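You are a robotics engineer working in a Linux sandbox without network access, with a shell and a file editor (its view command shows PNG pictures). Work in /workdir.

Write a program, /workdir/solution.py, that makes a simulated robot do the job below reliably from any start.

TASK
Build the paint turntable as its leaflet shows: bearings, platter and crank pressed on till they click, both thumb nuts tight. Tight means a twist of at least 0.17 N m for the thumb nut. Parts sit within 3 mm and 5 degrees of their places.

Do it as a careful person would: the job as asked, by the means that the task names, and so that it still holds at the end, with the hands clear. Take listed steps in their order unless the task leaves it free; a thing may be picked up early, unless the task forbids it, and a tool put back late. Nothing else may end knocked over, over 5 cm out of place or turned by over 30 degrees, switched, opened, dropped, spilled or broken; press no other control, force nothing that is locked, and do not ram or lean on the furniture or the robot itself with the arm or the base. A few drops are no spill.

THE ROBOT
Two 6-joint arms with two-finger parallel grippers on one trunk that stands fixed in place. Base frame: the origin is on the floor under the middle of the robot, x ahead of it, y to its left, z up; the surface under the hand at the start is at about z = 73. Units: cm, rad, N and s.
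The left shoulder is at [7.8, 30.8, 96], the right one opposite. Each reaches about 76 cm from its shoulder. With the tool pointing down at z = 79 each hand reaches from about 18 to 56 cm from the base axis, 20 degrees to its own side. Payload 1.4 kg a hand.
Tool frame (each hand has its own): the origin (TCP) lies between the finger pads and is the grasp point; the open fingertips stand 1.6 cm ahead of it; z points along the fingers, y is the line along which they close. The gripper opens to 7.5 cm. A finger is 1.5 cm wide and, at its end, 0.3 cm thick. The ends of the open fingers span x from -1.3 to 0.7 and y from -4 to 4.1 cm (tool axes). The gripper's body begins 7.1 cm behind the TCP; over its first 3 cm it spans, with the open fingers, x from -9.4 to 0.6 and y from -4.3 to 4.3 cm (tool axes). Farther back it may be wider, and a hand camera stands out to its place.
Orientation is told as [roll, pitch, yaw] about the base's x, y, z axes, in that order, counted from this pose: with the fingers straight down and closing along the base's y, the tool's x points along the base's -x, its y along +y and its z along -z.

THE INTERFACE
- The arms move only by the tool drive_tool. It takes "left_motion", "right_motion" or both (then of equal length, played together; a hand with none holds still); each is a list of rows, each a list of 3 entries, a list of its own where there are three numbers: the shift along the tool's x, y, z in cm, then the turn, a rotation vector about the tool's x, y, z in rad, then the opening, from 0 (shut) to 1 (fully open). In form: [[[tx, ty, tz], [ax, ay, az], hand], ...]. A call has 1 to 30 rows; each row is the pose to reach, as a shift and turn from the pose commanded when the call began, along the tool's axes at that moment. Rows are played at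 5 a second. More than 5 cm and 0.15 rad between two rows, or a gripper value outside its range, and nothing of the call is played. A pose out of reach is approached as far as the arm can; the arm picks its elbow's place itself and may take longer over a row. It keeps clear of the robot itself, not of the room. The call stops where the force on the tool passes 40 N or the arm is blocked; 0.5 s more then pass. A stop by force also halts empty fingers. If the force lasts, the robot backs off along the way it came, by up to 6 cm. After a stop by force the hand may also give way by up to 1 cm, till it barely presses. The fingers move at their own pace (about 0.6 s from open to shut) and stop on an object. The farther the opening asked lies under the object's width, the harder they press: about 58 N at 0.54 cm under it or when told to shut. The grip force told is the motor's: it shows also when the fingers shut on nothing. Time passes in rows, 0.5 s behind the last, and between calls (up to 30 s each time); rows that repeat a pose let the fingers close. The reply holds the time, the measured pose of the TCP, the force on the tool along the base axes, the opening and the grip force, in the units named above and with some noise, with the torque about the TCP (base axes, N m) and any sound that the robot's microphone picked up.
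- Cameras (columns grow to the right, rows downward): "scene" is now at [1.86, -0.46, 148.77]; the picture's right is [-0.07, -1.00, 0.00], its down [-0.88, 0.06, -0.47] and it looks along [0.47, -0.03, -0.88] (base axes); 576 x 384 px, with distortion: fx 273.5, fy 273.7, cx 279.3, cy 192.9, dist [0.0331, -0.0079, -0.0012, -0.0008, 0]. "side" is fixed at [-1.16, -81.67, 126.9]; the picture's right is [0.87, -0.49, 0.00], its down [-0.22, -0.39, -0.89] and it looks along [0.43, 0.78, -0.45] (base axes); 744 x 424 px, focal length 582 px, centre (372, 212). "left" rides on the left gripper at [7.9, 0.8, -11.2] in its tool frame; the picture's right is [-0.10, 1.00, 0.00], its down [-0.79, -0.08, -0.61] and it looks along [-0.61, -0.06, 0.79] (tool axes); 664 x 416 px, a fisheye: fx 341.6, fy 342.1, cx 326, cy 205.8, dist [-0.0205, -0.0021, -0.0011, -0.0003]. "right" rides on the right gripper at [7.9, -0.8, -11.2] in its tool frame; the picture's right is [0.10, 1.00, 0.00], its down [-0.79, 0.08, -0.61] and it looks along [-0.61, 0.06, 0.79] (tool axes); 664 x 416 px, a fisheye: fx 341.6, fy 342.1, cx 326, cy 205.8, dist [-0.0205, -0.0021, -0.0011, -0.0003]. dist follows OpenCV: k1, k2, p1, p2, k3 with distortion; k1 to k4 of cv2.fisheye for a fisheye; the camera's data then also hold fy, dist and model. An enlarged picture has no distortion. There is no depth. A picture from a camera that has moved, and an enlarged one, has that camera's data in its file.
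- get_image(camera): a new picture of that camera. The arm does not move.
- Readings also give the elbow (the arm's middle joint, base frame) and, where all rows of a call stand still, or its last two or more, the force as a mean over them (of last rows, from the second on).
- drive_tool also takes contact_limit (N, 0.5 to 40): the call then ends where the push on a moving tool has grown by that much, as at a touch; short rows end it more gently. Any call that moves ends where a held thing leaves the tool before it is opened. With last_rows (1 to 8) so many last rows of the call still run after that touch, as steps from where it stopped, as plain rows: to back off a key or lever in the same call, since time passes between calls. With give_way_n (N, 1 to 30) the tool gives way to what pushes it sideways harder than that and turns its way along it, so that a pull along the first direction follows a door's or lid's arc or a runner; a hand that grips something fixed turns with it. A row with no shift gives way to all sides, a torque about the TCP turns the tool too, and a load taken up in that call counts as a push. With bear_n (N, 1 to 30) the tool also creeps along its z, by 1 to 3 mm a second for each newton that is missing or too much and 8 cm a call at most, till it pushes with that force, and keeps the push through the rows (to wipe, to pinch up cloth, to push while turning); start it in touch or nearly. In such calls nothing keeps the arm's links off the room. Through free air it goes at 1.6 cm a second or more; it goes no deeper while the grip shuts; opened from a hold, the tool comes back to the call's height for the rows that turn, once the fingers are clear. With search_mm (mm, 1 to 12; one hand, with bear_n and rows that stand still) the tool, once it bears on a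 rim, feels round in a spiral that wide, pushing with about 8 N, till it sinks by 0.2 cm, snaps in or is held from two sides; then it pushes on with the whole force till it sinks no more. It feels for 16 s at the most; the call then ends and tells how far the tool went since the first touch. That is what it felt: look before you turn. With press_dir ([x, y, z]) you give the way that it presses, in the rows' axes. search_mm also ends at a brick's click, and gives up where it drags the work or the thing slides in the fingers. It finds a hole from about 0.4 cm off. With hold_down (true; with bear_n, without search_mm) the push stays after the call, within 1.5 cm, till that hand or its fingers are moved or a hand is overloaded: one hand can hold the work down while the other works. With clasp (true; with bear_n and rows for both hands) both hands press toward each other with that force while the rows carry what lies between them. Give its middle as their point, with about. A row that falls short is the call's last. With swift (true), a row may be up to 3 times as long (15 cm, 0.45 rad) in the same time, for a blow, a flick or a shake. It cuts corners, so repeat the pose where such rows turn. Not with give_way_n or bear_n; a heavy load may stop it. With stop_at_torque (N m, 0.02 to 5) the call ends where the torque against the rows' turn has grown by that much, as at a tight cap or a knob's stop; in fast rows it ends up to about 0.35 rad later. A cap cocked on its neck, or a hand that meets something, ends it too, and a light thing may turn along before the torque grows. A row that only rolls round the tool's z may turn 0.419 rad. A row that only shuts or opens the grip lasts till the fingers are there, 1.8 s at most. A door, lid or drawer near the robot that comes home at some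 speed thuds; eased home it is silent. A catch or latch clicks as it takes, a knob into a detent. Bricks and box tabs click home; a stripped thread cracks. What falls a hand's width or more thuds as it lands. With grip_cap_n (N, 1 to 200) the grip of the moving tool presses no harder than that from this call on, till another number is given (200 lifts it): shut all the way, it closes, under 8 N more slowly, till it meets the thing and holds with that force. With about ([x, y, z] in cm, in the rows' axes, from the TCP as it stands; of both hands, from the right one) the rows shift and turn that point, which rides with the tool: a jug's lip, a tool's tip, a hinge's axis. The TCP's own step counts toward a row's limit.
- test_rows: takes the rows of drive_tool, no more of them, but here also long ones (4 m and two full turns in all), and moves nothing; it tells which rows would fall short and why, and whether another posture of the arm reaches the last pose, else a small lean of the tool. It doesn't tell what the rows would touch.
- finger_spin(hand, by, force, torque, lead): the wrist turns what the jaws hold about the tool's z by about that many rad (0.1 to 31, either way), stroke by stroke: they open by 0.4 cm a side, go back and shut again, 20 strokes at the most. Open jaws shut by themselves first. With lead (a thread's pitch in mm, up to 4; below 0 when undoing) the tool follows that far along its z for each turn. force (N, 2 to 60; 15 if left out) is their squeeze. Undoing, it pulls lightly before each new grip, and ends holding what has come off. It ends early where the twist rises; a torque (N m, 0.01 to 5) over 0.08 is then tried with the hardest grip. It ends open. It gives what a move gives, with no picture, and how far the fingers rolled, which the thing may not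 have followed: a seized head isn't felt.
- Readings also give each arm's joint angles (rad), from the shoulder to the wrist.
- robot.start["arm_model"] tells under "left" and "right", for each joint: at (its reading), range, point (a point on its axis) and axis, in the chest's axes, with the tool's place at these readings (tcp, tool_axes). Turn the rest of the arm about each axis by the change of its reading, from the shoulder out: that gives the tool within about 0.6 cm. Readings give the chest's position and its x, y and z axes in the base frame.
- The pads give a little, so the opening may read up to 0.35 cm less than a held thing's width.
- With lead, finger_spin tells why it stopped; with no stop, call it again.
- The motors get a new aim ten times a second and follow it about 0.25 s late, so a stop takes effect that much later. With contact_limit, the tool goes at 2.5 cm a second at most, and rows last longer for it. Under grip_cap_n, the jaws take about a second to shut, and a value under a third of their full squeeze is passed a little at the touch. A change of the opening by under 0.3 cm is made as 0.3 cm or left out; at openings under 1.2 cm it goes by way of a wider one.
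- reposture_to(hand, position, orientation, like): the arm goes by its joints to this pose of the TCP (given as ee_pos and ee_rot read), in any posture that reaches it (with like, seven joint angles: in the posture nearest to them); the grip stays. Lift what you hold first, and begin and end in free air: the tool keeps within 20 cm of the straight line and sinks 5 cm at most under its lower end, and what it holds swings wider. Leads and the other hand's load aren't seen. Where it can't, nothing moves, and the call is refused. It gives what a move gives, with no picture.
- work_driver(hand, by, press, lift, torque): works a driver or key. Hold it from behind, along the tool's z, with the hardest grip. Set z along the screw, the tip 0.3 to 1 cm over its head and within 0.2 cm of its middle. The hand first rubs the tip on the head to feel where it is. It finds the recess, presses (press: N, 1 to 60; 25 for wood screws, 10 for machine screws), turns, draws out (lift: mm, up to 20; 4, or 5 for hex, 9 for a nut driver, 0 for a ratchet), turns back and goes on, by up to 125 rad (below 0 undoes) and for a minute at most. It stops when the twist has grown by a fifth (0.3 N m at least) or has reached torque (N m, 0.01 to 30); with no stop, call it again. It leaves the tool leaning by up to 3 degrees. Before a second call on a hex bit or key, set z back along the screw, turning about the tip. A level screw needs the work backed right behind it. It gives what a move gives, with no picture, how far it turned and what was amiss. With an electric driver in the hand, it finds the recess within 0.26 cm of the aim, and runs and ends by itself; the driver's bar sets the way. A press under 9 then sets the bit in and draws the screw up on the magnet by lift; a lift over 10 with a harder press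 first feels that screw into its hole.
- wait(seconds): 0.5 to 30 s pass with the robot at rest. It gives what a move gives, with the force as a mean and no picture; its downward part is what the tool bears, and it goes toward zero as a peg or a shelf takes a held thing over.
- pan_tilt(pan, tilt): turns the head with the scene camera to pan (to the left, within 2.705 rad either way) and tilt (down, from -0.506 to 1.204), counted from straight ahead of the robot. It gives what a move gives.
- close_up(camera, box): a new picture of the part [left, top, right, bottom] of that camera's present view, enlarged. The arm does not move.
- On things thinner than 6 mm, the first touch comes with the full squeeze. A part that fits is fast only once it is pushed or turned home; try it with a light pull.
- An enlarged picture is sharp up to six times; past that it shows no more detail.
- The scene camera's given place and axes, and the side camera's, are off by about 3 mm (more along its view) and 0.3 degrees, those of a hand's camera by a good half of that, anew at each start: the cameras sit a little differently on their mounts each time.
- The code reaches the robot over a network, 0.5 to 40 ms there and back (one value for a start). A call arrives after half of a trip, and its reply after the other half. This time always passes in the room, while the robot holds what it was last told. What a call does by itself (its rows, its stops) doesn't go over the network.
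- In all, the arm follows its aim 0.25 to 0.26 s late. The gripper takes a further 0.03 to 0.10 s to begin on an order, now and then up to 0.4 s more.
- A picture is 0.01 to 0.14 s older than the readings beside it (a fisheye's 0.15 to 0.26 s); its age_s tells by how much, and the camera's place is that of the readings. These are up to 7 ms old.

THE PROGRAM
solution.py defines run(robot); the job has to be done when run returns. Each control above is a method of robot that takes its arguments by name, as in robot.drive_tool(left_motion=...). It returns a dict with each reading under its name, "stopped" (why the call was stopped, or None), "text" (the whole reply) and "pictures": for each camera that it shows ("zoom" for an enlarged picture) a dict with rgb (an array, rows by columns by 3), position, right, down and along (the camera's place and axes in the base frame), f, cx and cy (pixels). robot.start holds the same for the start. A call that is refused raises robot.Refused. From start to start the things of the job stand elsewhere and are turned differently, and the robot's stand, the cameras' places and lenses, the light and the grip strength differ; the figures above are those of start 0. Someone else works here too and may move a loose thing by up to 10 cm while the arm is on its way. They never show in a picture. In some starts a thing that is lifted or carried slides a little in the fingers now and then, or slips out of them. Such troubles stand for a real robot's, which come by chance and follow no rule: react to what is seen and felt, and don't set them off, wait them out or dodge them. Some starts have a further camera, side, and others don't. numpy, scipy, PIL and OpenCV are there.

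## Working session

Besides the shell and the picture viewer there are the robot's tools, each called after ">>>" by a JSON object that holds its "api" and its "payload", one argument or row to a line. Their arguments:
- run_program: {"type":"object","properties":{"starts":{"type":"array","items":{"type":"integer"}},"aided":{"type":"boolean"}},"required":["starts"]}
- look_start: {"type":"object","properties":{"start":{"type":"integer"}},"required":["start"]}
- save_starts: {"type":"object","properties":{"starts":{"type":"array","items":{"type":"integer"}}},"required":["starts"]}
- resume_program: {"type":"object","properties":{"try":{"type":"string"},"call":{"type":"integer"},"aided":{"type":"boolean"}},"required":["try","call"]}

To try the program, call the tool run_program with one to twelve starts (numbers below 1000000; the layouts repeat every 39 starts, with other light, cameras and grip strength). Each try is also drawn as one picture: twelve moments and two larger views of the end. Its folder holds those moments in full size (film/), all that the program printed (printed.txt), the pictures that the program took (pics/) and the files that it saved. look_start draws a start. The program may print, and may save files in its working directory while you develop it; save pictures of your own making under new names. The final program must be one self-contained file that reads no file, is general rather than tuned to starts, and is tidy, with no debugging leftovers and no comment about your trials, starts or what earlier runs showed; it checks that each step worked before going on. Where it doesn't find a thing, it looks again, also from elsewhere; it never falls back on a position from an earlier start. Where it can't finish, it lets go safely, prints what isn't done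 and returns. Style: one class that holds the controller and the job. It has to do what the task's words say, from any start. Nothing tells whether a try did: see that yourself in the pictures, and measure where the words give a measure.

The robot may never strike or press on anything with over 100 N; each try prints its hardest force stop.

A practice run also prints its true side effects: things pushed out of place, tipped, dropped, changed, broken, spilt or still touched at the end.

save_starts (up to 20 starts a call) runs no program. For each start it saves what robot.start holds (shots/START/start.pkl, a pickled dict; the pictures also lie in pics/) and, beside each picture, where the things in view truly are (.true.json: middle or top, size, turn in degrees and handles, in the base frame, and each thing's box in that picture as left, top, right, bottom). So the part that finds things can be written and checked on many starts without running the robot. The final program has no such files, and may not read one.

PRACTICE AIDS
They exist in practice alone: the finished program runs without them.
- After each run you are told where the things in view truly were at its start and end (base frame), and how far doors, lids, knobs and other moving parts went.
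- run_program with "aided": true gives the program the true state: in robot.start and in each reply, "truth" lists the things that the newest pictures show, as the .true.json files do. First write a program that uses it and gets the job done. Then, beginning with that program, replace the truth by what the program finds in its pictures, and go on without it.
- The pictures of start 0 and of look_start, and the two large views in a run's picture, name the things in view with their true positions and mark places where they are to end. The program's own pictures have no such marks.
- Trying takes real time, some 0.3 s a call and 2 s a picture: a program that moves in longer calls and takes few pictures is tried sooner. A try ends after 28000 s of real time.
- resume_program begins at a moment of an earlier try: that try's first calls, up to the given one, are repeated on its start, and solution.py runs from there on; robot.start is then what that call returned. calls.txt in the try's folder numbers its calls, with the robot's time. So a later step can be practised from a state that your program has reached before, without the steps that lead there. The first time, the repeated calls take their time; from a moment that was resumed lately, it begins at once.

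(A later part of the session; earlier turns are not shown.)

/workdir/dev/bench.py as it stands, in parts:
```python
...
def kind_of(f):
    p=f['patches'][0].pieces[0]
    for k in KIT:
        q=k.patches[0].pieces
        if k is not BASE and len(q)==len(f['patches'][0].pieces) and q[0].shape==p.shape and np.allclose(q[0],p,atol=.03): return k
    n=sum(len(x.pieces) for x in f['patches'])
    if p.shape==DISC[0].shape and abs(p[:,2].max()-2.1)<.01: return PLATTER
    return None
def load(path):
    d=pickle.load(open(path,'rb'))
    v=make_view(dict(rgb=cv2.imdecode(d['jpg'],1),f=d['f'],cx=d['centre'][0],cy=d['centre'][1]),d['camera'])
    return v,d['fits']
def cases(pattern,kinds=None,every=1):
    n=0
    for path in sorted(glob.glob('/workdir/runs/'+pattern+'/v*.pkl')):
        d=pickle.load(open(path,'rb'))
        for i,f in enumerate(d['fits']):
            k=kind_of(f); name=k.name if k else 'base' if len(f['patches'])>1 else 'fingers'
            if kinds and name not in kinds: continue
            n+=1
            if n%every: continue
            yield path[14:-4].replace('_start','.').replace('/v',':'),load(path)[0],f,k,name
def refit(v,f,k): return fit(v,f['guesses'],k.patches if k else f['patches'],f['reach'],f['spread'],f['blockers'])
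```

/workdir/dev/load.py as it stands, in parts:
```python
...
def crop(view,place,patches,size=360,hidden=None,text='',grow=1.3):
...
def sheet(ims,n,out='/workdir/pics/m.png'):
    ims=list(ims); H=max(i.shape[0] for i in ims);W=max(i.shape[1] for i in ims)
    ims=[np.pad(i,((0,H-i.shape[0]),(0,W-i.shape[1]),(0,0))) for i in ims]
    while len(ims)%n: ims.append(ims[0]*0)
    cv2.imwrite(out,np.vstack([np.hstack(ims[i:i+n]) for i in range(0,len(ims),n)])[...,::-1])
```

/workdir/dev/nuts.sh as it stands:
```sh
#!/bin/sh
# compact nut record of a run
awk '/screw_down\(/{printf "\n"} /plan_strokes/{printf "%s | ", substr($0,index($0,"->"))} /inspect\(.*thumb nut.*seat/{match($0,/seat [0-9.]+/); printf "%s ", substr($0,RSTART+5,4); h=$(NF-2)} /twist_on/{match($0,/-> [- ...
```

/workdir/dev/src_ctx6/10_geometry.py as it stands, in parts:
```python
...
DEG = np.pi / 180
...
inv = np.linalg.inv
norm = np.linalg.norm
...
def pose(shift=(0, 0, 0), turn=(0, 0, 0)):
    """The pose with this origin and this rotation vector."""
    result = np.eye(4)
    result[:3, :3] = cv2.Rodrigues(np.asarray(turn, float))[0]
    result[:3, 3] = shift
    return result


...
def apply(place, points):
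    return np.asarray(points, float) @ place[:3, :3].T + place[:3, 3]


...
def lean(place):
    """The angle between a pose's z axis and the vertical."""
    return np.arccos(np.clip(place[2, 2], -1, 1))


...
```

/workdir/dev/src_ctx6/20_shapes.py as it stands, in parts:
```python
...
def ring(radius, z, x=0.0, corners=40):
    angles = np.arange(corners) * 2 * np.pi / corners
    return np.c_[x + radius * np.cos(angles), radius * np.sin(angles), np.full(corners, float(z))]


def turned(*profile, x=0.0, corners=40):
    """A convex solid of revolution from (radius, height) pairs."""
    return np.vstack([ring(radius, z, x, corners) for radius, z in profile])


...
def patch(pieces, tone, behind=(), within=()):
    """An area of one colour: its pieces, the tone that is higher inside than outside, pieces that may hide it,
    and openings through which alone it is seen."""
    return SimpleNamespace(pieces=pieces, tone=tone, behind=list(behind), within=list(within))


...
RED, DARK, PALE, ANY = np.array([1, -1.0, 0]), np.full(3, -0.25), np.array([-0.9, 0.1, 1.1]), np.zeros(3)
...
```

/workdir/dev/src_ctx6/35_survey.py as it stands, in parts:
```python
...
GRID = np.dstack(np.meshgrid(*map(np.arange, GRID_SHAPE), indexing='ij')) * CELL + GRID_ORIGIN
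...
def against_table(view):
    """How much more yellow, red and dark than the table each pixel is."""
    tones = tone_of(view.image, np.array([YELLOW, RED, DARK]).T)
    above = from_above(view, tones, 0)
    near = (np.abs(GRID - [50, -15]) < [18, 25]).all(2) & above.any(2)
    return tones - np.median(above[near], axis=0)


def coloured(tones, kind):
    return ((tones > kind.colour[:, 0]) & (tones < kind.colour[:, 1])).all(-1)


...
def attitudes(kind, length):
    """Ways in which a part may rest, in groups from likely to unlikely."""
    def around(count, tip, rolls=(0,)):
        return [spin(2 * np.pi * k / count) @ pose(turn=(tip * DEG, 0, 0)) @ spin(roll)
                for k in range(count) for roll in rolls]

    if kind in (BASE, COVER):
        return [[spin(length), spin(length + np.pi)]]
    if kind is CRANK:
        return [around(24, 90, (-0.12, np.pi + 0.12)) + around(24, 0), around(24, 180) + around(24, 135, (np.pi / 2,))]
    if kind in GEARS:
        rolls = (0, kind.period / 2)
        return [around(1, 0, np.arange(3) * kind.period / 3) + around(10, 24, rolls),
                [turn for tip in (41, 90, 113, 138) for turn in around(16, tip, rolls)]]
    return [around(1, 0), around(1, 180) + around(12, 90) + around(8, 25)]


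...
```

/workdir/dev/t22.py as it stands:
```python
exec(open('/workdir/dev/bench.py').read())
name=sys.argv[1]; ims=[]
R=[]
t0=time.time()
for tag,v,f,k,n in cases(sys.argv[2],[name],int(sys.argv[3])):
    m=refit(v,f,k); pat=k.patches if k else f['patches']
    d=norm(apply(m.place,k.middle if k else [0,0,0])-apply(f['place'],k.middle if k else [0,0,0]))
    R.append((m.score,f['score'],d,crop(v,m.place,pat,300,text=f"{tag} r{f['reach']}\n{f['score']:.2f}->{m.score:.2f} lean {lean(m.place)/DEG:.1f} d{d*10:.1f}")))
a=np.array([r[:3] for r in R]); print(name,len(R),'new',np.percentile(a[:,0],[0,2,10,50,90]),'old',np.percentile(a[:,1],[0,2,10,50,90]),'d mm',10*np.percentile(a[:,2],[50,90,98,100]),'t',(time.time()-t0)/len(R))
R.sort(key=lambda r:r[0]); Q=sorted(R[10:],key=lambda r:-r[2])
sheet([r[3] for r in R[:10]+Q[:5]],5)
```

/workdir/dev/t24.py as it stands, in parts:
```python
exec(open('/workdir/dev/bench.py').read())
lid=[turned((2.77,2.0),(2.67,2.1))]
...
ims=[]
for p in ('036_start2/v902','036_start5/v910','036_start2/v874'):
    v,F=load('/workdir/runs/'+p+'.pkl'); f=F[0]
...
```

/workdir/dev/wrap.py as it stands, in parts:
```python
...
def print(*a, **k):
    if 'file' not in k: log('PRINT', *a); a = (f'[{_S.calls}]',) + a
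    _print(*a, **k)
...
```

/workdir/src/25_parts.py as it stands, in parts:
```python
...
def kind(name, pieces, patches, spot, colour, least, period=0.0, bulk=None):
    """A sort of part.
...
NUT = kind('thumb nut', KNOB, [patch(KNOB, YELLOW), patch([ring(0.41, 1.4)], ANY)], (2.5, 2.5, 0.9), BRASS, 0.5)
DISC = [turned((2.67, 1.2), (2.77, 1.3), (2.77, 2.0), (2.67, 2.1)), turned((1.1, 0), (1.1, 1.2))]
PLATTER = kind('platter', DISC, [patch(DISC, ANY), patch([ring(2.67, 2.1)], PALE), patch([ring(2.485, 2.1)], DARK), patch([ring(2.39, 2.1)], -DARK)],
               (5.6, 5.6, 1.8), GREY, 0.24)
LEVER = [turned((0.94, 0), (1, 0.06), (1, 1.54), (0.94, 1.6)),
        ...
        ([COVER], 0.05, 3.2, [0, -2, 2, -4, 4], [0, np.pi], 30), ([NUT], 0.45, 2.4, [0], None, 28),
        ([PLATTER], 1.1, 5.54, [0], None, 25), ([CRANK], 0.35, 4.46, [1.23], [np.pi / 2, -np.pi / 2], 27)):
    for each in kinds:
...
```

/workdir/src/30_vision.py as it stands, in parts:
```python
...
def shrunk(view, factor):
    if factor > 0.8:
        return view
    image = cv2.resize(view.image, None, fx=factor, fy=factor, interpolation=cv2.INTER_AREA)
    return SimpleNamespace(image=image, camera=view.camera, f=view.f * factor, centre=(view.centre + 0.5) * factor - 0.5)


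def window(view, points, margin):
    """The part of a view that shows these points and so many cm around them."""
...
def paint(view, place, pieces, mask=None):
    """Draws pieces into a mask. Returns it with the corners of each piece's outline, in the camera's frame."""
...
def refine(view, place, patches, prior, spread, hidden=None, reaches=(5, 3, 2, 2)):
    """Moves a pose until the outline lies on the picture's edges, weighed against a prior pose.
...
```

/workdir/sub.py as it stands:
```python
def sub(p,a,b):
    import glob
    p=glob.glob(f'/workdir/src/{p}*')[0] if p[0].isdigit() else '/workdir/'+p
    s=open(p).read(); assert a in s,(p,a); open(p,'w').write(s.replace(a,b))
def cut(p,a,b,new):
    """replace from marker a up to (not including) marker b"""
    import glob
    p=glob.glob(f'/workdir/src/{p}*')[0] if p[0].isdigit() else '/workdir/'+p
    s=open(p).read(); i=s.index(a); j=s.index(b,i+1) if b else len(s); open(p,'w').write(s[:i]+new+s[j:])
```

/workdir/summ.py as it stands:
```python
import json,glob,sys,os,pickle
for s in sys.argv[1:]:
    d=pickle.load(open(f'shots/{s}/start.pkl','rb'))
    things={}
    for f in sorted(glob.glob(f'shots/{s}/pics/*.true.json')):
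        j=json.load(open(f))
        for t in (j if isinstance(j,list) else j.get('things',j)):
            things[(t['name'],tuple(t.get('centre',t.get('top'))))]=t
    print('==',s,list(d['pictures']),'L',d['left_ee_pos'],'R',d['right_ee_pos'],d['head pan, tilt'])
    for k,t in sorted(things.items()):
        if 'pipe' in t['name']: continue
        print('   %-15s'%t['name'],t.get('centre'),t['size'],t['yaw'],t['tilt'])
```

View /workdir/pics/m.png

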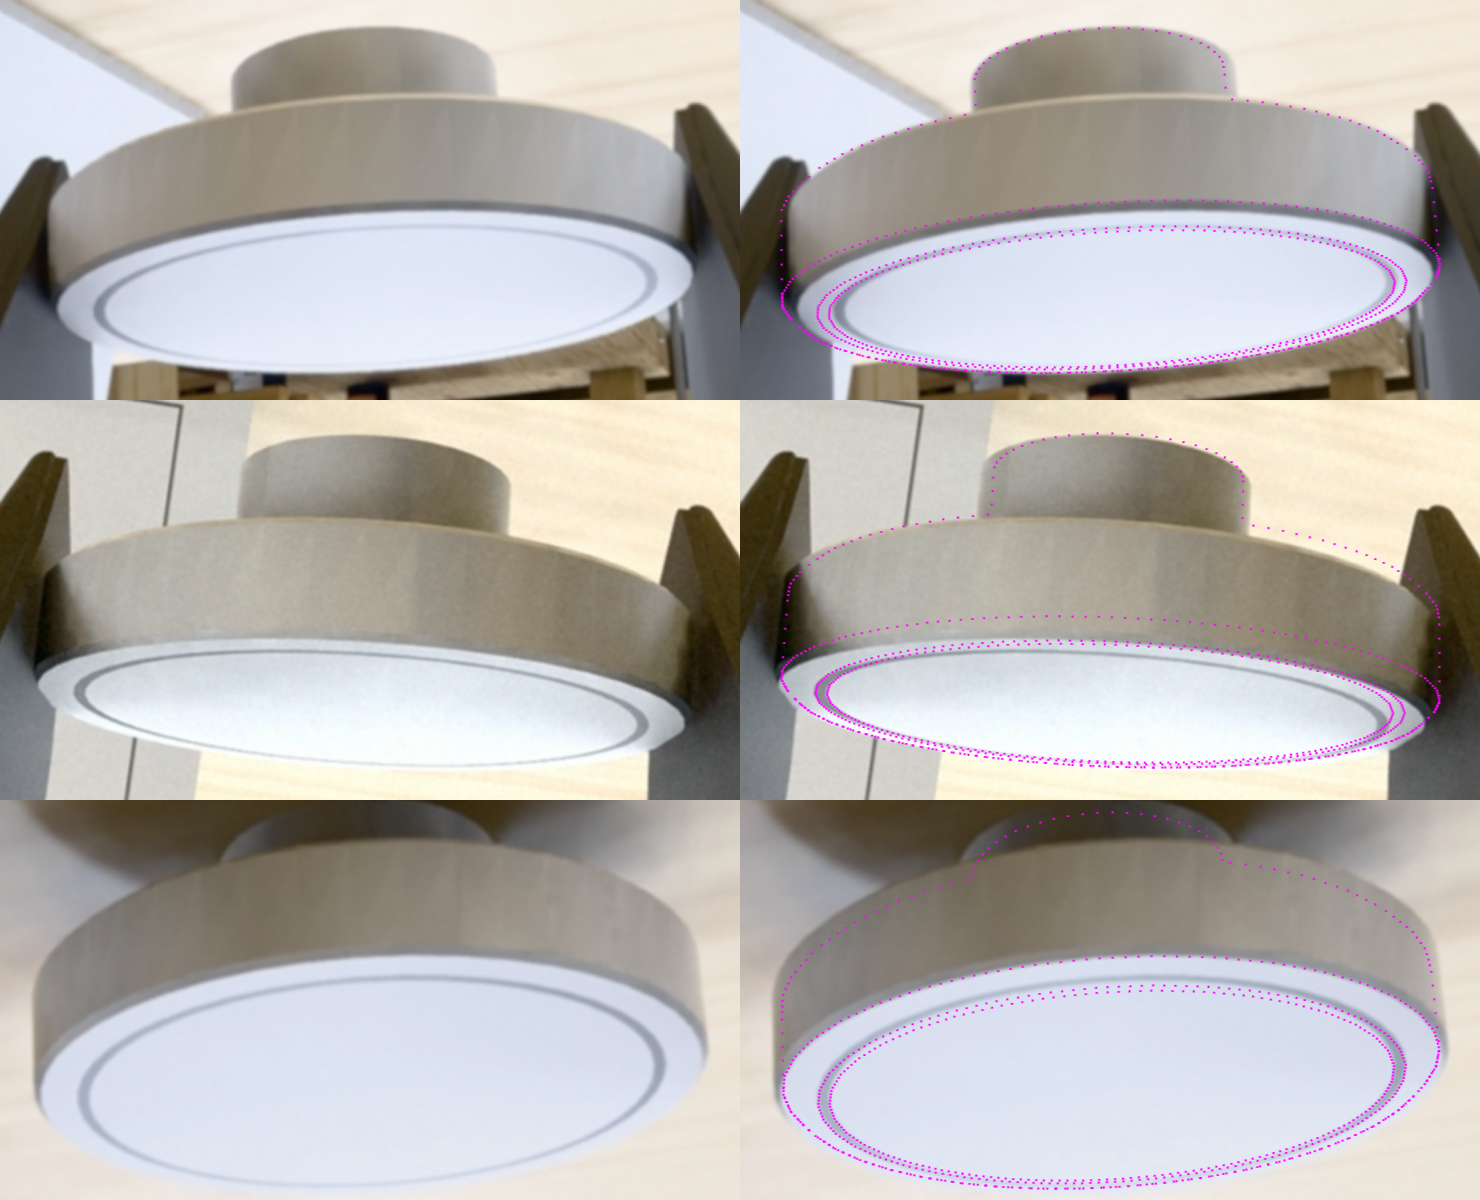

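```bash
cd /workdir && python summ.py 2 | grep -i "platter\|crank\|nut" ; cat > dev/t25.py <<'E'
exec(open('/workdir/dev/bench.py').read())
from scipy.optimize import minimize
def make(p,lines=True):
    D=[turned((2.8-p['c0'],p['z0']),(2.8,p['z0']+p['c0']),(2.8,2.1-p['c']),(2.8-p['c'],2.1)),turned((p['h']-p['hc'],0),(p['h'],p['hc']),(p['h'],1.2))]
    return [patch(D,ANY),patch([ring(2.8-p['c'],2.1)],ANY)]+lines*[patch([ring(p['r1'],2.1+p['zl'])],DARK),patch([ring(p['r0'],2.1+p['zl'])],-DARK)]
par=dict(c0=.08,z0=1.2,c=.08,h=1.17,hc=.03,r1=2.51,r0=2.41,zl=0.)
rng=np.random.default_rng(0); items=[]
for p in ('036_start2/v902','036_start5/v910','036_start5/v913','036_start5/v941','036_start2/v874','036_start2/v936','036_start4/v1025','036_start2/v891','035_start7/v764','036_start5/v896'):
    v,F=load('/workdir/runs/'+p+'.pkl'); f=F[0]; d=norm(apply(inv(f['place']),v.camera[:3,3]))
    w=shrunk(window(v,apply(f['place'],PLATTER.corners),.8),d/v.f/.014); mask=np.zeros(w.image.shape[:2],np.uint8)
    for pl,pc in f['blockers']: paint(w,pl,pc,mask)
    st=[f['place'],f['guesses'][0]]*8; st=[pose(rng.normal(0,.1,3))@s@pose(turn=rng.normal(0,.03,3)) for s in st]
    sp=[1,1,1,.2,.2,.2]
    ref=max((refine(w,s,make(par),s,sp,mask,(9,6,4,3,2,2)) for s in st),key=lambda r:r[1])
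    items.append([w,ref[0],mask])
def total(p,upd=False):
    s=[]
    for it in items:
        pl,sc,n=refine(it[0],it[1],make(p),it[1],sp,it[2],(3,2)); s.append(sc)
        if upd: it[1]=pl
    if upd: print(np.array(s))
    return np.mean(s)
best=total(par,True)
for d in (.03,.02,.01,.01):
    for k in par:
        for sg in (1,-1):
            while True:
                p=dict(par); p[k]+=sg*d; s=total(p)
                if s>best+1e-4: best,par=s,p
                else: break
    best=total(par,True); print(best,{k:round(x,3) for k,x in par.items()})
sheet([crop(it[0],it[1],make(par),500,grow=1.1)[60:-60] for it in items[:9]],3)
E
python dev/t25.py
```

```text
   red crank       [38.0, -20.1, 73.9] [4.5, 2.0, 3.0] 92.0 90
   thumb nut       [32.2, -15.8, 73.7] [2.4, 2.4, 1.4] -161.0 0
   thumb nut       [49.0, -16.8, 73.7] [2.4, 2.4, 1.4] 152.0 0
   white platter   [67.6, 15.0, 74.0] [5.6, 5.6, 2.1] 96.0 0
[0.29 0.31 0.35 0.38 0.2  0.38 0.43 0.32 0.44 0.42]
[0.41 0.43 0.37 0.44 0.28 0.5  0.6  0.43 0.56 0.61]
0.4614395295564354 {'c0': 0.08, 'z0': 1.17, 'c': -0.01, 'h': 1.08, 'hc': 0.03, 'r1': 2.51, 'r0': 2.41, 'zl': 0.0}
[0.43 0.46 0.36 0.43 0.35 0.53 0.61 0.46 0.56 0.64]
0.4818984264684095 {'c0': 0.1, 'z0': 1.07, 'c': -0.01, 'h': 1.1, 'hc': 0.01, 'r1': 2.51, 'r0': 2.41, 'zl': 0.0}
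[0.42 0.45 0.36 0.42 0.36 0.52 0.6  0.48 0.59 0.65]
0.4854860992378751 {'c0': 0.1, 'z0': 1.07, 'c': -0.01, 'h': 1.11, 'hc': 0.01, 'r1': 2.5, 'r0': 2.41, 'zl': 0.0}
[0.42 0.45 0.36 0.42 0.36 0.52 0.6  0.48 0.59 0.65]
0.4849589800418845 {'c0': 0.1, 'z0': 1.07, 'c': -0.01, 'h': 1.11, 'hc': 0.01, 'r1': 2.5, 'r0': 2.41, 'zl': 0.0}
```

View /workdir/pics/m.png

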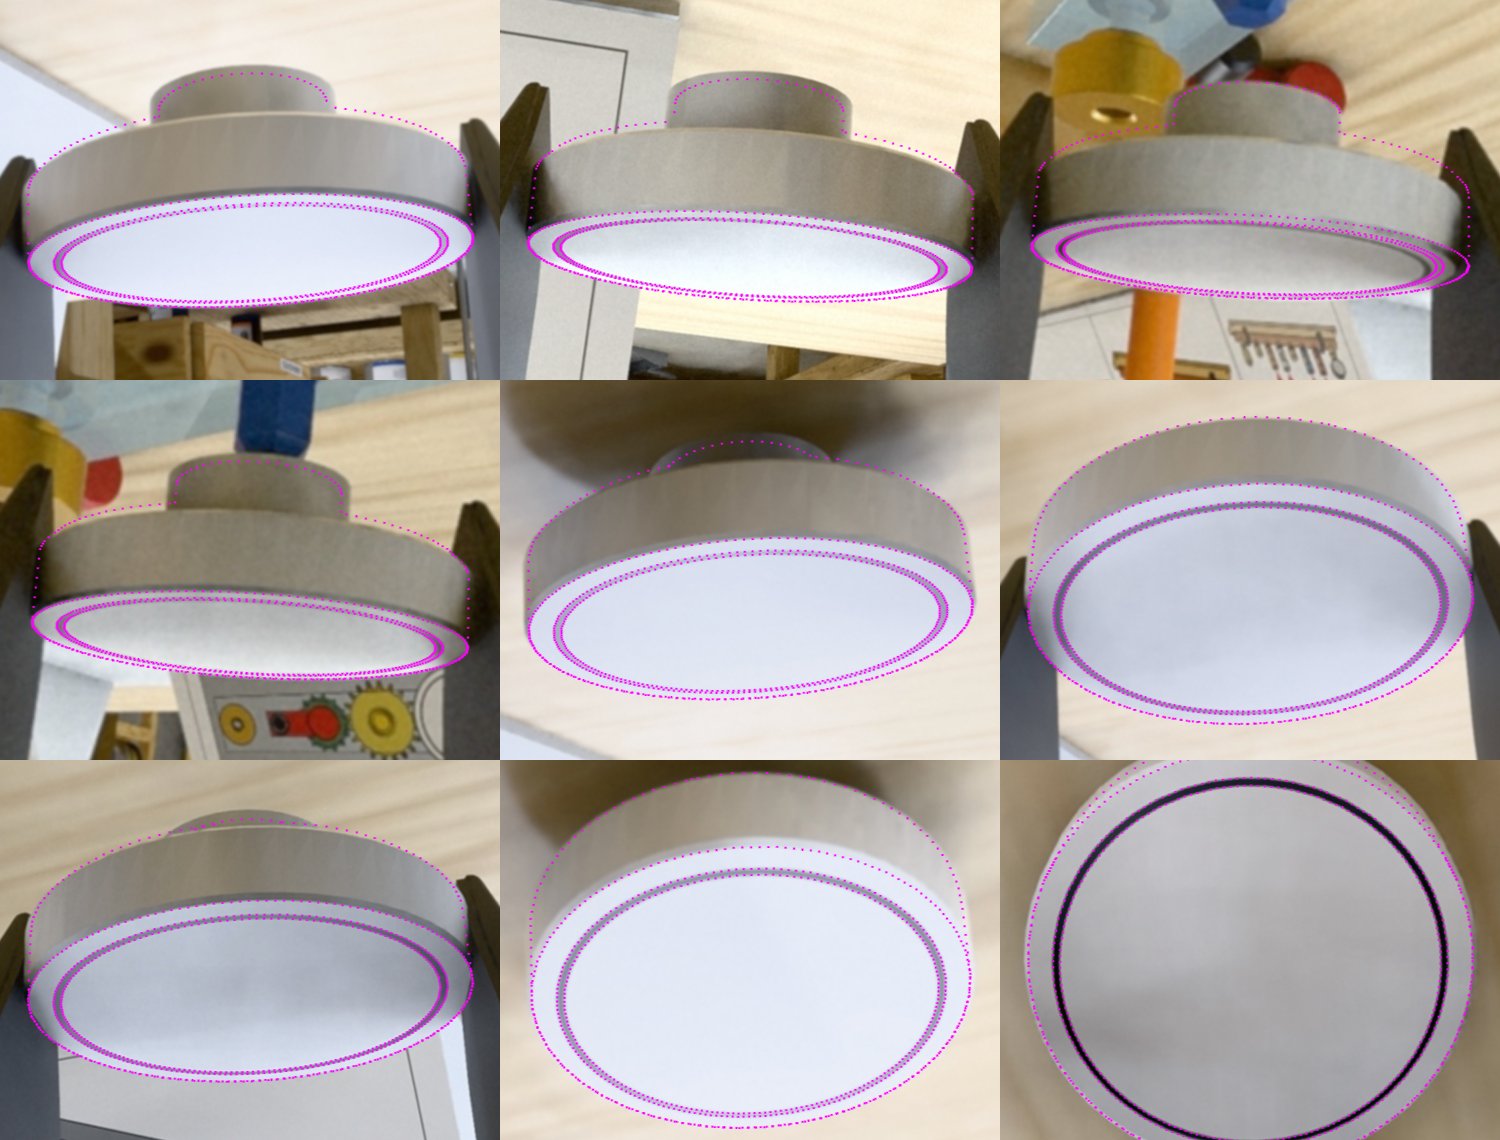

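```bash
cd /workdir && sed -i "s/^par=dict.*/par=dict(c0=.06,z0=1.2,c=.06,h=1.15,hc=.03,r1=2.445,r0=2.35,zl=0.)/" dev/t25.py && python dev/t25.py
```

```text
[0.27 0.49 0.43 0.45 0.39 0.55 0.63 0.48 0.65 0.68]
[0.27 0.51 0.44 0.47 0.4  0.55 0.64 0.48 0.65 0.68]
0.5097897025290699 {'c0': 0.06, 'z0': 1.2, 'c': 0.06, 'h': 1.24, 'hc': 0.03, 'r1': 2.445, 'r0': 2.35, 'zl': 0.0}
[0.27 0.52 0.44 0.47 0.4  0.55 0.64 0.48 0.65 0.68]
0.5102004043573727 {'c0': 0.06, 'z0': 1.2, 'c': 0.06, 'h': 1.24, 'hc': 0.03, 'r1': 2.445, 'r0': 2.35, 'zl': 0.0}
[0.27 0.52 0.44 0.47 0.4  0.55 0.65 0.48 0.65 0.68]
0.5117437645395763 {'c0': 0.07, 'z0': 1.2, 'c': 0.06, 'h': 1.24, 'hc': 0.03, 'r1': 2.445, 'r0': 2.35, 'zl': 0.0}
[0.27 0.52 0.45 0.47 0.4  0.55 0.65 0.48 0.65 0.68]
0.5114597303377606 {'c0': 0.07, 'z0': 1.2, 'c': 0.06, 'h': 1.24, 'hc': 0.03, 'r1': 2.445, 'r0': 2.35, 'zl': 0.0}
```

View /workdir/pics/m.png

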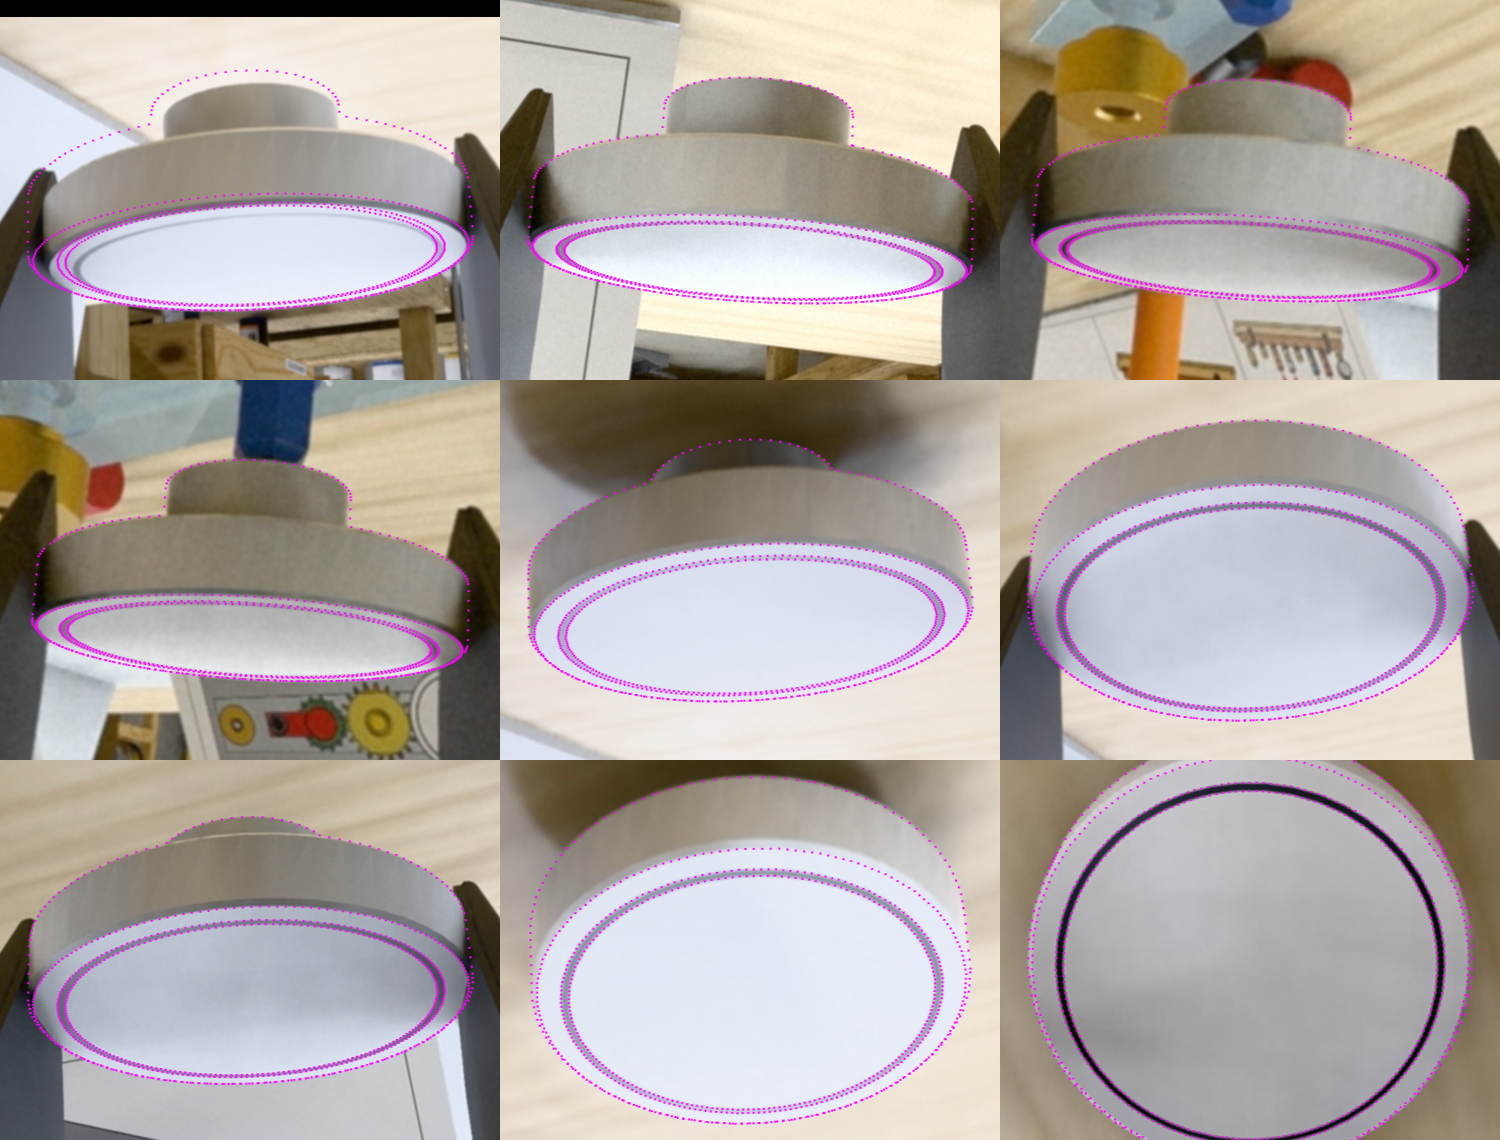

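```bash
cd /workdir && python - <<'E'
from sub import *
cut('25',"DISC = [","               (5.6, 5.6, 1.8)","""DISC = [turned((2.73, 1.2), (2.8, 1.27), (2.8, 2.04), (2.74, 2.1)), turned((1.21, 0), (1.24, 0.03), (1.24, 1.2))]
PLATTER = kind('platter', DISC, [patch(DISC, ANY), patch([ring(2.74, 2.1)], PALE), patch([ring(2.445, 2.1)], DARK),
                                 patch([ring(2.35, 2.1)], -DARK)],
""")
sub('25',"([PLATTER], 1.1, 5.54","([PLATTER], 1.1, 5.6")
E
sed -i 's/^lid=.*/lid=[ring(2.74,2.1)]/; s/2\.485/2.445/; s/2\.39/2.35/' dev/t23.py; sed -i "s/if p.shape==DISC\[0\].shape and/if p.shape==DISC[0].shape and/" dev/bench.py; python dev/t23.py
cat > dev/t26.py <<'E'
exec(open('/workdir/dev/bench.py').read())
import collections
S=collections.defaultdict(list)
for path in sorted(glob.glob('/workdir/runs/03[56]*/v*.pkl')):
    for f in pickle.load(open(path,'rb'))['fits']:
        k=kind_of(f)
        if k and f['reach'] in (2.5,.6) and lean(f['place'])<.1 and f['score']>.3 and abs(f['place'][2,3]-73)<.6: S[k.name].append(f['place'][2,3]-73)
for k in S: print(k,len(S[k]),np.percentile(S[k],[10,50,90]))
E
python dev/t26.py
```

```text
035.12:925 1.0 el 53 ref 0.65  A 0.0/0.68 B 0.0/0.62 C 0.0/0.64 D 0.0/0.61 E 1.4/0.33
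036.2:1008 0.76 el 38 ref 0.56  A 0.0/0.58 B 0.0/0.54 C 0.0/0.54 D 0.0/0.52 E 1.0/0.39
036.2:936 1.0 el 39 ref 0.55  A 0.0/0.54 B 0.0/0.54 C 0.0/0.55 D 0.0/0.51 E 1.1/0.31
036.4:1037 0.52 el 31 ref 0.58  A 0.1/0.58 B 0.0/0.55 C 0.0/0.56 D 0.1/0.53 E 0.9/0.43
036.4:1047 0.52 el 31 ref 0.58  A 0.1/0.58 B 0.0/0.55 C 0.0/0.56 D 0.1/0.53 E 0.9/0.43
036.5:910 1.0 el 20 ref 0.49  A 1.3/0.26 B 0.0/0.47 C 0.0/0.49 D 0.0/0.43 E 8.0/0.11
036.5:927 0.52 el 19 ref 0.41  A 0.9/0.30 B 0.9/0.29 C 0.9/0.31 D 0.9/0.29 E 0.9/0.33
036.5:932 0.52 el 20 ref 0.47  A 1.0/0.25 B 0.1/0.43 C 0.1/0.45 D 0.3/0.39 E 0.1/0.45
036.5:937 0.52 el 20 ref 0.41  A 1.2/0.23 B 1.5/0.25 C 1.5/0.25 D 1.4/0.24 E 0.1/0.38
036.5:941 0.76 el 20 ref 0.47  A 0.8/0.24 B 0.0/0.42 C 0.0/0.45 D 0.0/0.37 E 0.0/0.46
036.5:951 0.52 el 21 ref 0.47  A 0.8/0.24 B 1.4/0.27 C 0.0/0.44 D 1.3/0.25 E 1.4/0.32
036.5:955 0.52 el 21 ref 0.43  A 1.1/0.23 B 1.4/0.26 C 1.4/0.27 D 1.2/0.24 E 1.4/0.30
036.5:959 0.52 el 20 ref 0.43  A 0.6/0.21 B 1.3/0.26 C 1.3/0.28 D 1.2/0.24 E 1.3/0.30
036.5:963 0.76 el 19 ref 0.48  A 1.2/0.23 B 0.0/0.42 C 0.0/0.44 D 0.0/0.39 E 0.0/0.46
A bad 8 of 82 [0.18 0.27 0.57]
B bad 5 of 82 [0.25 0.4  0.56]
C bad 4 of 82 [0.25 0.43 0.57]
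D bad 5 of 82 [0.24 0.38 0.54]
E bad 10 of 82 [0.11 0.39 0.59]
bearing 51 [-0.15  0.15  0.34]
crank 12 [-0.03  0.12  0.31]
blue gear 6 [-0.17  0.14  0.46]
yellow gear 12 [-0.23  0.04  0.29]
green gear 12 [-0.2   0.01  0.3 ]
sleeve 24 [-0.3   0.27  0.43]
thumb nut 24 [-0.24 -0.03  0.09]
platter 17 [-0.36 -0.03  0.18]
cover 2 [0.05 0.05 0.05]
```

```bash
cd /workdir && python - <<'E'
from sub import *
sub('25',"patch([ring(2.74, 2.1)], PALE),","patch([ring(2.74, 2.1)], PALE - DARK),")
cut('35',"        rolls = (0, kind.period / 2)","    return [around(1, 0), around(1, 180)","""        rolls, rim = (0, kind.period / 2), kind.corners[:, 0].max() - 0.45
        return [around(1, 0, np.arange(3) * kind.period / 3) + around(12, np.arctan(1.03 / rim) / DEG, rolls),
                around(16, 90, rolls) + around(16, 180 - np.arctan((kind.height - 2.2) / rim) / DEG, rolls)]
""")
cut('35',"    near = (np.abs(GRID - [50, -15])","def coloured","""    seen = above.any(2)
    nearest = np.argsort(norm((GRID[seen] - [50, -15]) * [1, 0.72], axis=1))[:28000]
    return tones - np.median(above[seen][nearest], axis=0)


""")
E
for k in crank 'thumb nut' sleeve cover bearing; do python dev/t22.py "$k" '03[56]*' 2; cp pics/m.png "pics/m_${k// /}.png"; done; for k in 'green gear' 'blue gear' 'yellow gear'; do python dev/t22.py "$k" '03[56]*' 2;  done; python dev/t22.py base '036*' 6; cat dev/t7.py
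```

```text
crank 75 new [0.23 0.26 0.49 0.64 0.79] old [0.24 0.25 0.43 0.64 0.8 ] d mm [ 0.04  0.45  6.13 15.86] t 0.1403239885965983
thumb nut 162 new [0.37 0.47 0.55 0.63 0.68] old [0.31 0.35 0.53 0.65 0.7 ] d mm [0.02 0.07 0.35 0.52] t 0.048819393287470314
sleeve 51 new [0.21 0.54 0.58 0.77 0.87] old [0.2  0.42 0.51 0.78 0.86] d mm [0.01 0.4  0.7  1.73] t 0.04951149342106838
cover 28 new [0.19 0.22 0.26 0.33 0.57] old [0.2  0.23 0.28 0.36 0.61] d mm [0.04 0.13 2.01 2.17] t 0.11104173319680351
bearing 120 new [0.03 0.11 0.21 0.63 0.72] old [0.02 0.1  0.2  0.59 0.7 ] d mm [ 0.02  0.3   7.8  14.32] t 0.0579648236433665
green gear 78 new [0.   0.   0.   0.45 0.59] old [0.   0.   0.   0.47 0.6 ] d mm [0.02 0.63 3.85 5.39] t 0.07854591883145846
blue gear 119 new [0.   0.   0.   0.58 0.69] old [0.   0.   0.   0.6  0.71] d mm [0.02 0.1  1.82 3.17] t 0.3398941845453086
yellow gear 93 new [0.   0.   0.32 0.5  0.68] old [0.   0.   0.36 0.53 0.71] d mm [0.04 0.14 0.31 3.39] t 0.08297173182169597
base 133 new [0.29 0.33 0.36 0.5  0.64] old [0.33 0.34 0.37 0.52 0.65] d mm [0.02 0.08 0.15 0.58] t 0.18318943152750344
exec(open('/workdir/dev/load.py').read())
NAME={'base':'turntable base','cover':'clear cover','bearing':'ball bearing','sleeve':'spacer sleeve','platter':'white platter','crank':'red crank'}
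ims=[]
for s in map(int,sys.argv[1:]):
    v=mosaic([dec(p) for p in rec_of(s)['tiles']]); t0=time.time(); c=against_table(v); T=things_of(s);  o=f'{s}:'
    found=find_kit(v,c,KIT,[])
    for m in found:
            k=m.kind;tt=[t for t in T if t['name']==NAME.get(k.name,k.name)]
            p=apply(m.place,k.middle); t=min(tt,key=lambda t:norm(p[:2]-t['centre'][:2])); d=norm(p[:2]-t['centre'][:2])
            ok=d<1.3 and abs(lean(m.place)/DEG-t['tilt'])<8 and (k not in(BASE,COVER) or abs(wrap(heading(m.place)-t['yaw']*DEG))<.05)
            o+=f' {k.name[:2]}{m.score*100:.0f}'+('' if ok else 'X' if d>3 else f"?({d:.1f},{lean(m.place)/DEG:.0f}/{t['tilt']},y{wrap(heading(m.place)-t['yaw']*DEG)/DEG:.0f})")
    h,bare=clutter_map(v,c,[(m.place,m.kind.pieces) for m in found])
    im=gam(from_above(v,v.image,0))//2; im[bare]+=30; im[h>1.3]=im[h>1.3]//2+np.uint8([0,120,0]); im[h>2]=(220,220,0);im[h>6]=(255,0,0);im[h>20]=(0,0,200)
    ims.append(im[::-1,::-1][50:290,130:440])
    print(o,len(found),f'{time.time()-t0:.0f}s',flush=True)
sheet(ims,5)
```

```bash
cd /workdir && python - <<'E'
import cv2,numpy as np
a=[cv2.imread(f'pics/m_{k}.png')[:300] for k in ('crank','sleeve','cover','bearing')]
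cv2.imwrite('pics/m.png',np.vstack(a))
E
```

```text
(no output)
```

View /workdir/pics/m.png

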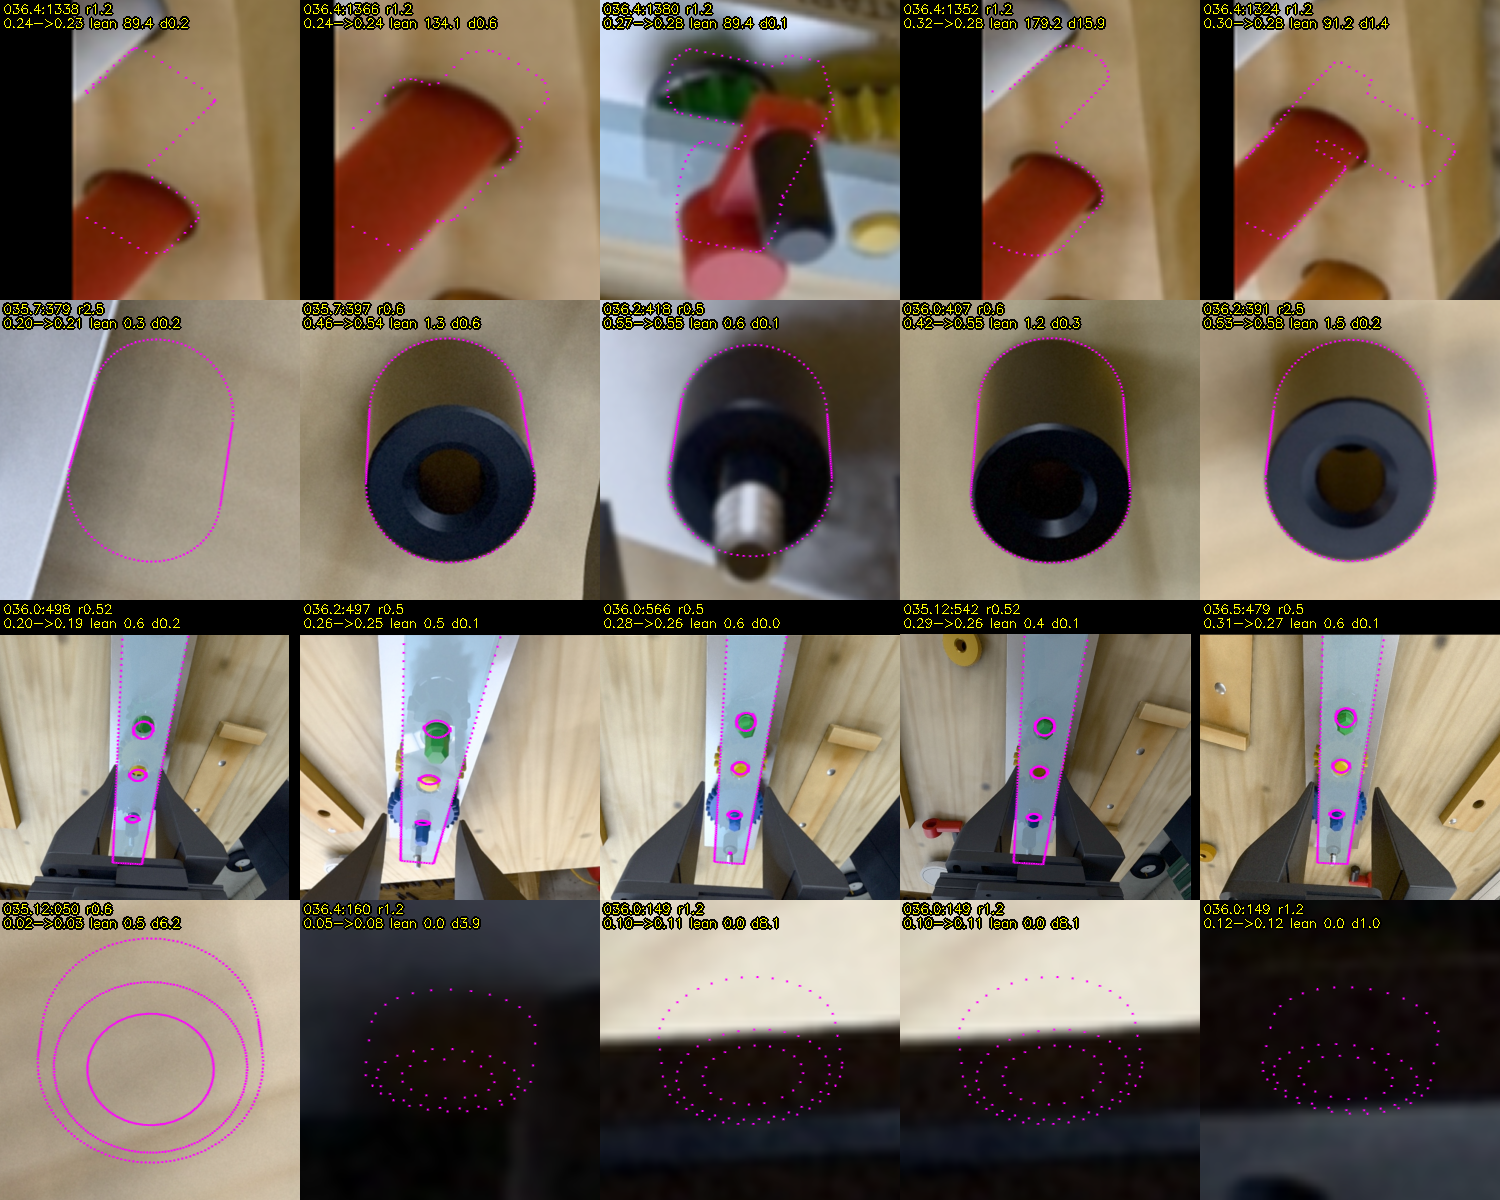

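```bash
cd /workdir && for r in runs/036_start0 runs/036_start2 runs/036_start4 runs/036_start5; do echo $r; dev/nuts.sh $r | cut -c1-1100; done; grep -h "thumb nut" runs/036_start0/*.txt | grep -v "^\[" | head -8; ls runs/036_start0 | grep -v "^v\|^ck"
```

```text
runs/036_start0
3.29 
-> right c3.8 n21 tilt0  | 3.37 (0.12) 3.36 (0.07) 3.32 (0.12) 3.28 (0.11) 3.23 (0.10) 3.19 (0.09) 3.15 (0.13) 3.10 (0.10) 3.06 (0.09) 3.03 (0.09) 2.98 (0.09) 2.94 (0.08) 2.90 (0.11) (0.10) (0.08) (0.10) (0.10) (0.09) (0.10) 2.85 (0.04) (0.06) (0.05) (0.08) (0.07) (0.09) (0.09) 2.80 (0.10) (0.07) (0.06) (0.27) (0.41) (0.46) (0.29) 2.77 (0.25) (0.31) (0.28) (0.18) (0.20) (0.16) (0.19) 2.76 (0.41) (0.44) (0.44) 3.50 
-> right c3.9 n21 tilt0  | 3.39 (0.07) 3.41 (0.07) 3.36 (0.10) 3.32 (0.10) 3.29 (0.07) 3.25 (0.05) 3.20 (0.10) 3.16 (0.05) 3.11 (0.07) 3.08 (0.09) 3.03 (0.10) 2.99 (0.07) 2.96 (0.13) 2.92 (0.07) (0.09) (0.03) (0.04) (0.09) (0.09) (0.09) 2.88 (0.05) (0.08) (0.04) (0.18) (0.46) (0.27) (0.34) 
runs/036_start2
3.29 
-> left c8.7 n17 tilt24  | 3.40 (0.13) 3.37 (0.10) 3.35 (0.18) 3.31 (0.10) 3.30 (0.12) 3.26 (0.13) 3.22 (0.12) 3.19 (0.14) 3.16 (0.12) 3.12 (0.15) 3.09 (0.12) 3.05 (0.14) 3.01 (0.19) 2.97 (0.13) 2.94 (0.16) 2.91 (0.10) (0.12) (0.12) (0.14) (0.15) 2.88 (0.08) (0.12) (0.09) (0.12) (0.10) 2.85 (0.10) (0.14) (0.16) (0.14) (0.16) 2.83 (0.15) (0.08) (0.36) (0.31) (0.16) 2.82 (0.35) (0.20) (0.15) (0.21) (0.19) 2.83 (0.24) (0.28) (0.23) (0.23) (0.29) 2.84 (0.56) (0.46) (0.55) 3.52 
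-> right c4.2 n21 tilt8  | 3.39 (0.10) 3.36 (0.08) 3.32 (0.09) 3.27 (0.10) 3.24 (0.11) 3.19 (0.10) 3.15 (0.13) 3.10 (0.07) 3.08 (0.08) 3.03 (0.06) 3.00 (0.08) 2.96 (0.07) 2.92 (0.07) (0.07) (0.07) (0.11) (0.09) (0.10) (0.06) 2.88 (0.08) (0.09) (0.04) (0.12) (0.13) (0.07) (0.05) 2.82 (0.06) (0.09) (0.07) (0.21) (0.38) (0.15) (0.16) 2.81 (0.34) (0.42) (0.13) (0.18) (0.20) (0.22) (0.24) 2.80 (0.30) (0.24) (0.27) (0.33) (0.41) (0.54) 
runs/036_start4
3.17 
-> right c9.2 n13 tilt24  | 3.49 (0.19) 3.43 (0.12) 3.41 (0.16) 3.38 (0.17) 3.35 (0.15) 3.34 (0.11) 3.31 (0.14) 3.29 (0.15) 3.27 (0.13) 3.24 (0.18) 3.21 (0.13) 3.18 (0.18) 3.16 (0.11) 3.14 (0.12) 3.11 (0.19) 3.09 (0.16) 3.05 (0.13) 3.03 (0.16) 3.01 (0.10) 2.98 (0.14) 2.96 (0.09) 2.94 (0.13) 2.91 (0.10) (0.11) (0.12) (0.16) 2.88 (0.16) (0.09) (0.10) (0.16) 2.85 (0.44) (0.21) (0.12) (0.16) 2.84 (0.16) (0.11) (0.26) (0.24) 2.85 (0.21) (0.29) (0.32) (0.35) 2.85 (0.53) (0.34) 3.55 
-> right c4.4 n21 tilt8  | 3.34 (0.07) 3.35 (0.10) 3.32 (0.15) 3.28 (0.08) 3.25 (0.10) 3.19 (0.08) 3.15 (0.09) 3.13 (0.09) 3.08 (0.08) 3.05 (0.13) 3.00 (0.09) 2.96 (0.08) 2.92 (0.08) (0.09) (0.06) (0.12) (0.08) (0.09) (0.11) 2.89 (0.07) (0.07) (0.05) (0.08) (0.12) (0.07) (0.04) 2.84 (0.11) (0.07) (0.07) (0.10) (0.07) (0.19) (0.23) 2.80 (0.36) (0.12) (0.11) (0.11) (0.17) (0.20) (0.21) 2.79 (0.50) (0.46) (0.18) (0.29) (0.31) (0.36) (0.35) 
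runs/036_start5
3.33 
-> right c4.1 n21 tilt0  | 3.33 (0.08) 3.32 (0.07) 3.28 (0.13) 3.20 (0.10) 3.18 (0.10) 3.16 (0.08) 3.11 (0.10) 3.07 (0.10) 3.04 (0.14) 2.99 (0.11) 2.96 (0.10) 2.91 (0.05) (0.08) (0.08) (0.11) (0.09) (0.12) (0.08) 2.87 (0.08) (0.09) (0.09) (0.10) (0.12) (0.09) (0.13) 2.84 (0.08) (0.06) (0.07) (0.10) (0.10) (0.04) (0.11) 2.78 (0.07) (0.08) (0.04) (0.12) (0.33) (0.42) (0.19) 2.75 (0.33) (0.40) (-0.06) 
-> right c5.1 n21 tilt0  | 2.74 
-> right c5.0 n21 tilt0  | 2.78 (0.16) 2.75 
-> right c4.9 n21 tilt0  | 2.76 (0.13) 2.76 (0.12) 2.77 (0.11) (0.11) (0.16) (0.21) (0.23) (0.34) (0.34) 2.73 (0.36) (0.34) (0.26) (0.34) (0.39) (0.44) 3.30 
-> right c4.2 n21 tilt0  | 3.50 (0.12) 3.50 (0.09) 3.45 (0.05) 3.41 (0.11) 3.37 (0.08) 3.34 (0.11) 3.28 (0.06) 3.25 (0.07) 3.22 (0.10) 3.19 (0.09) 3.14 (0.09) 3.10 (0.09) 3.04 (0.06) 3.02 (0.12) 2.96 (0.11) 2.93 (0.16) 2.93 (0.38) (0.25) (0.11) (0.15) (0.13) (0.25) (0.22) 2.93 (0.48) (0.44) (0.46) 
calls.txt
film
film.png
log.txt
pics
printed.txt
solution.py
```

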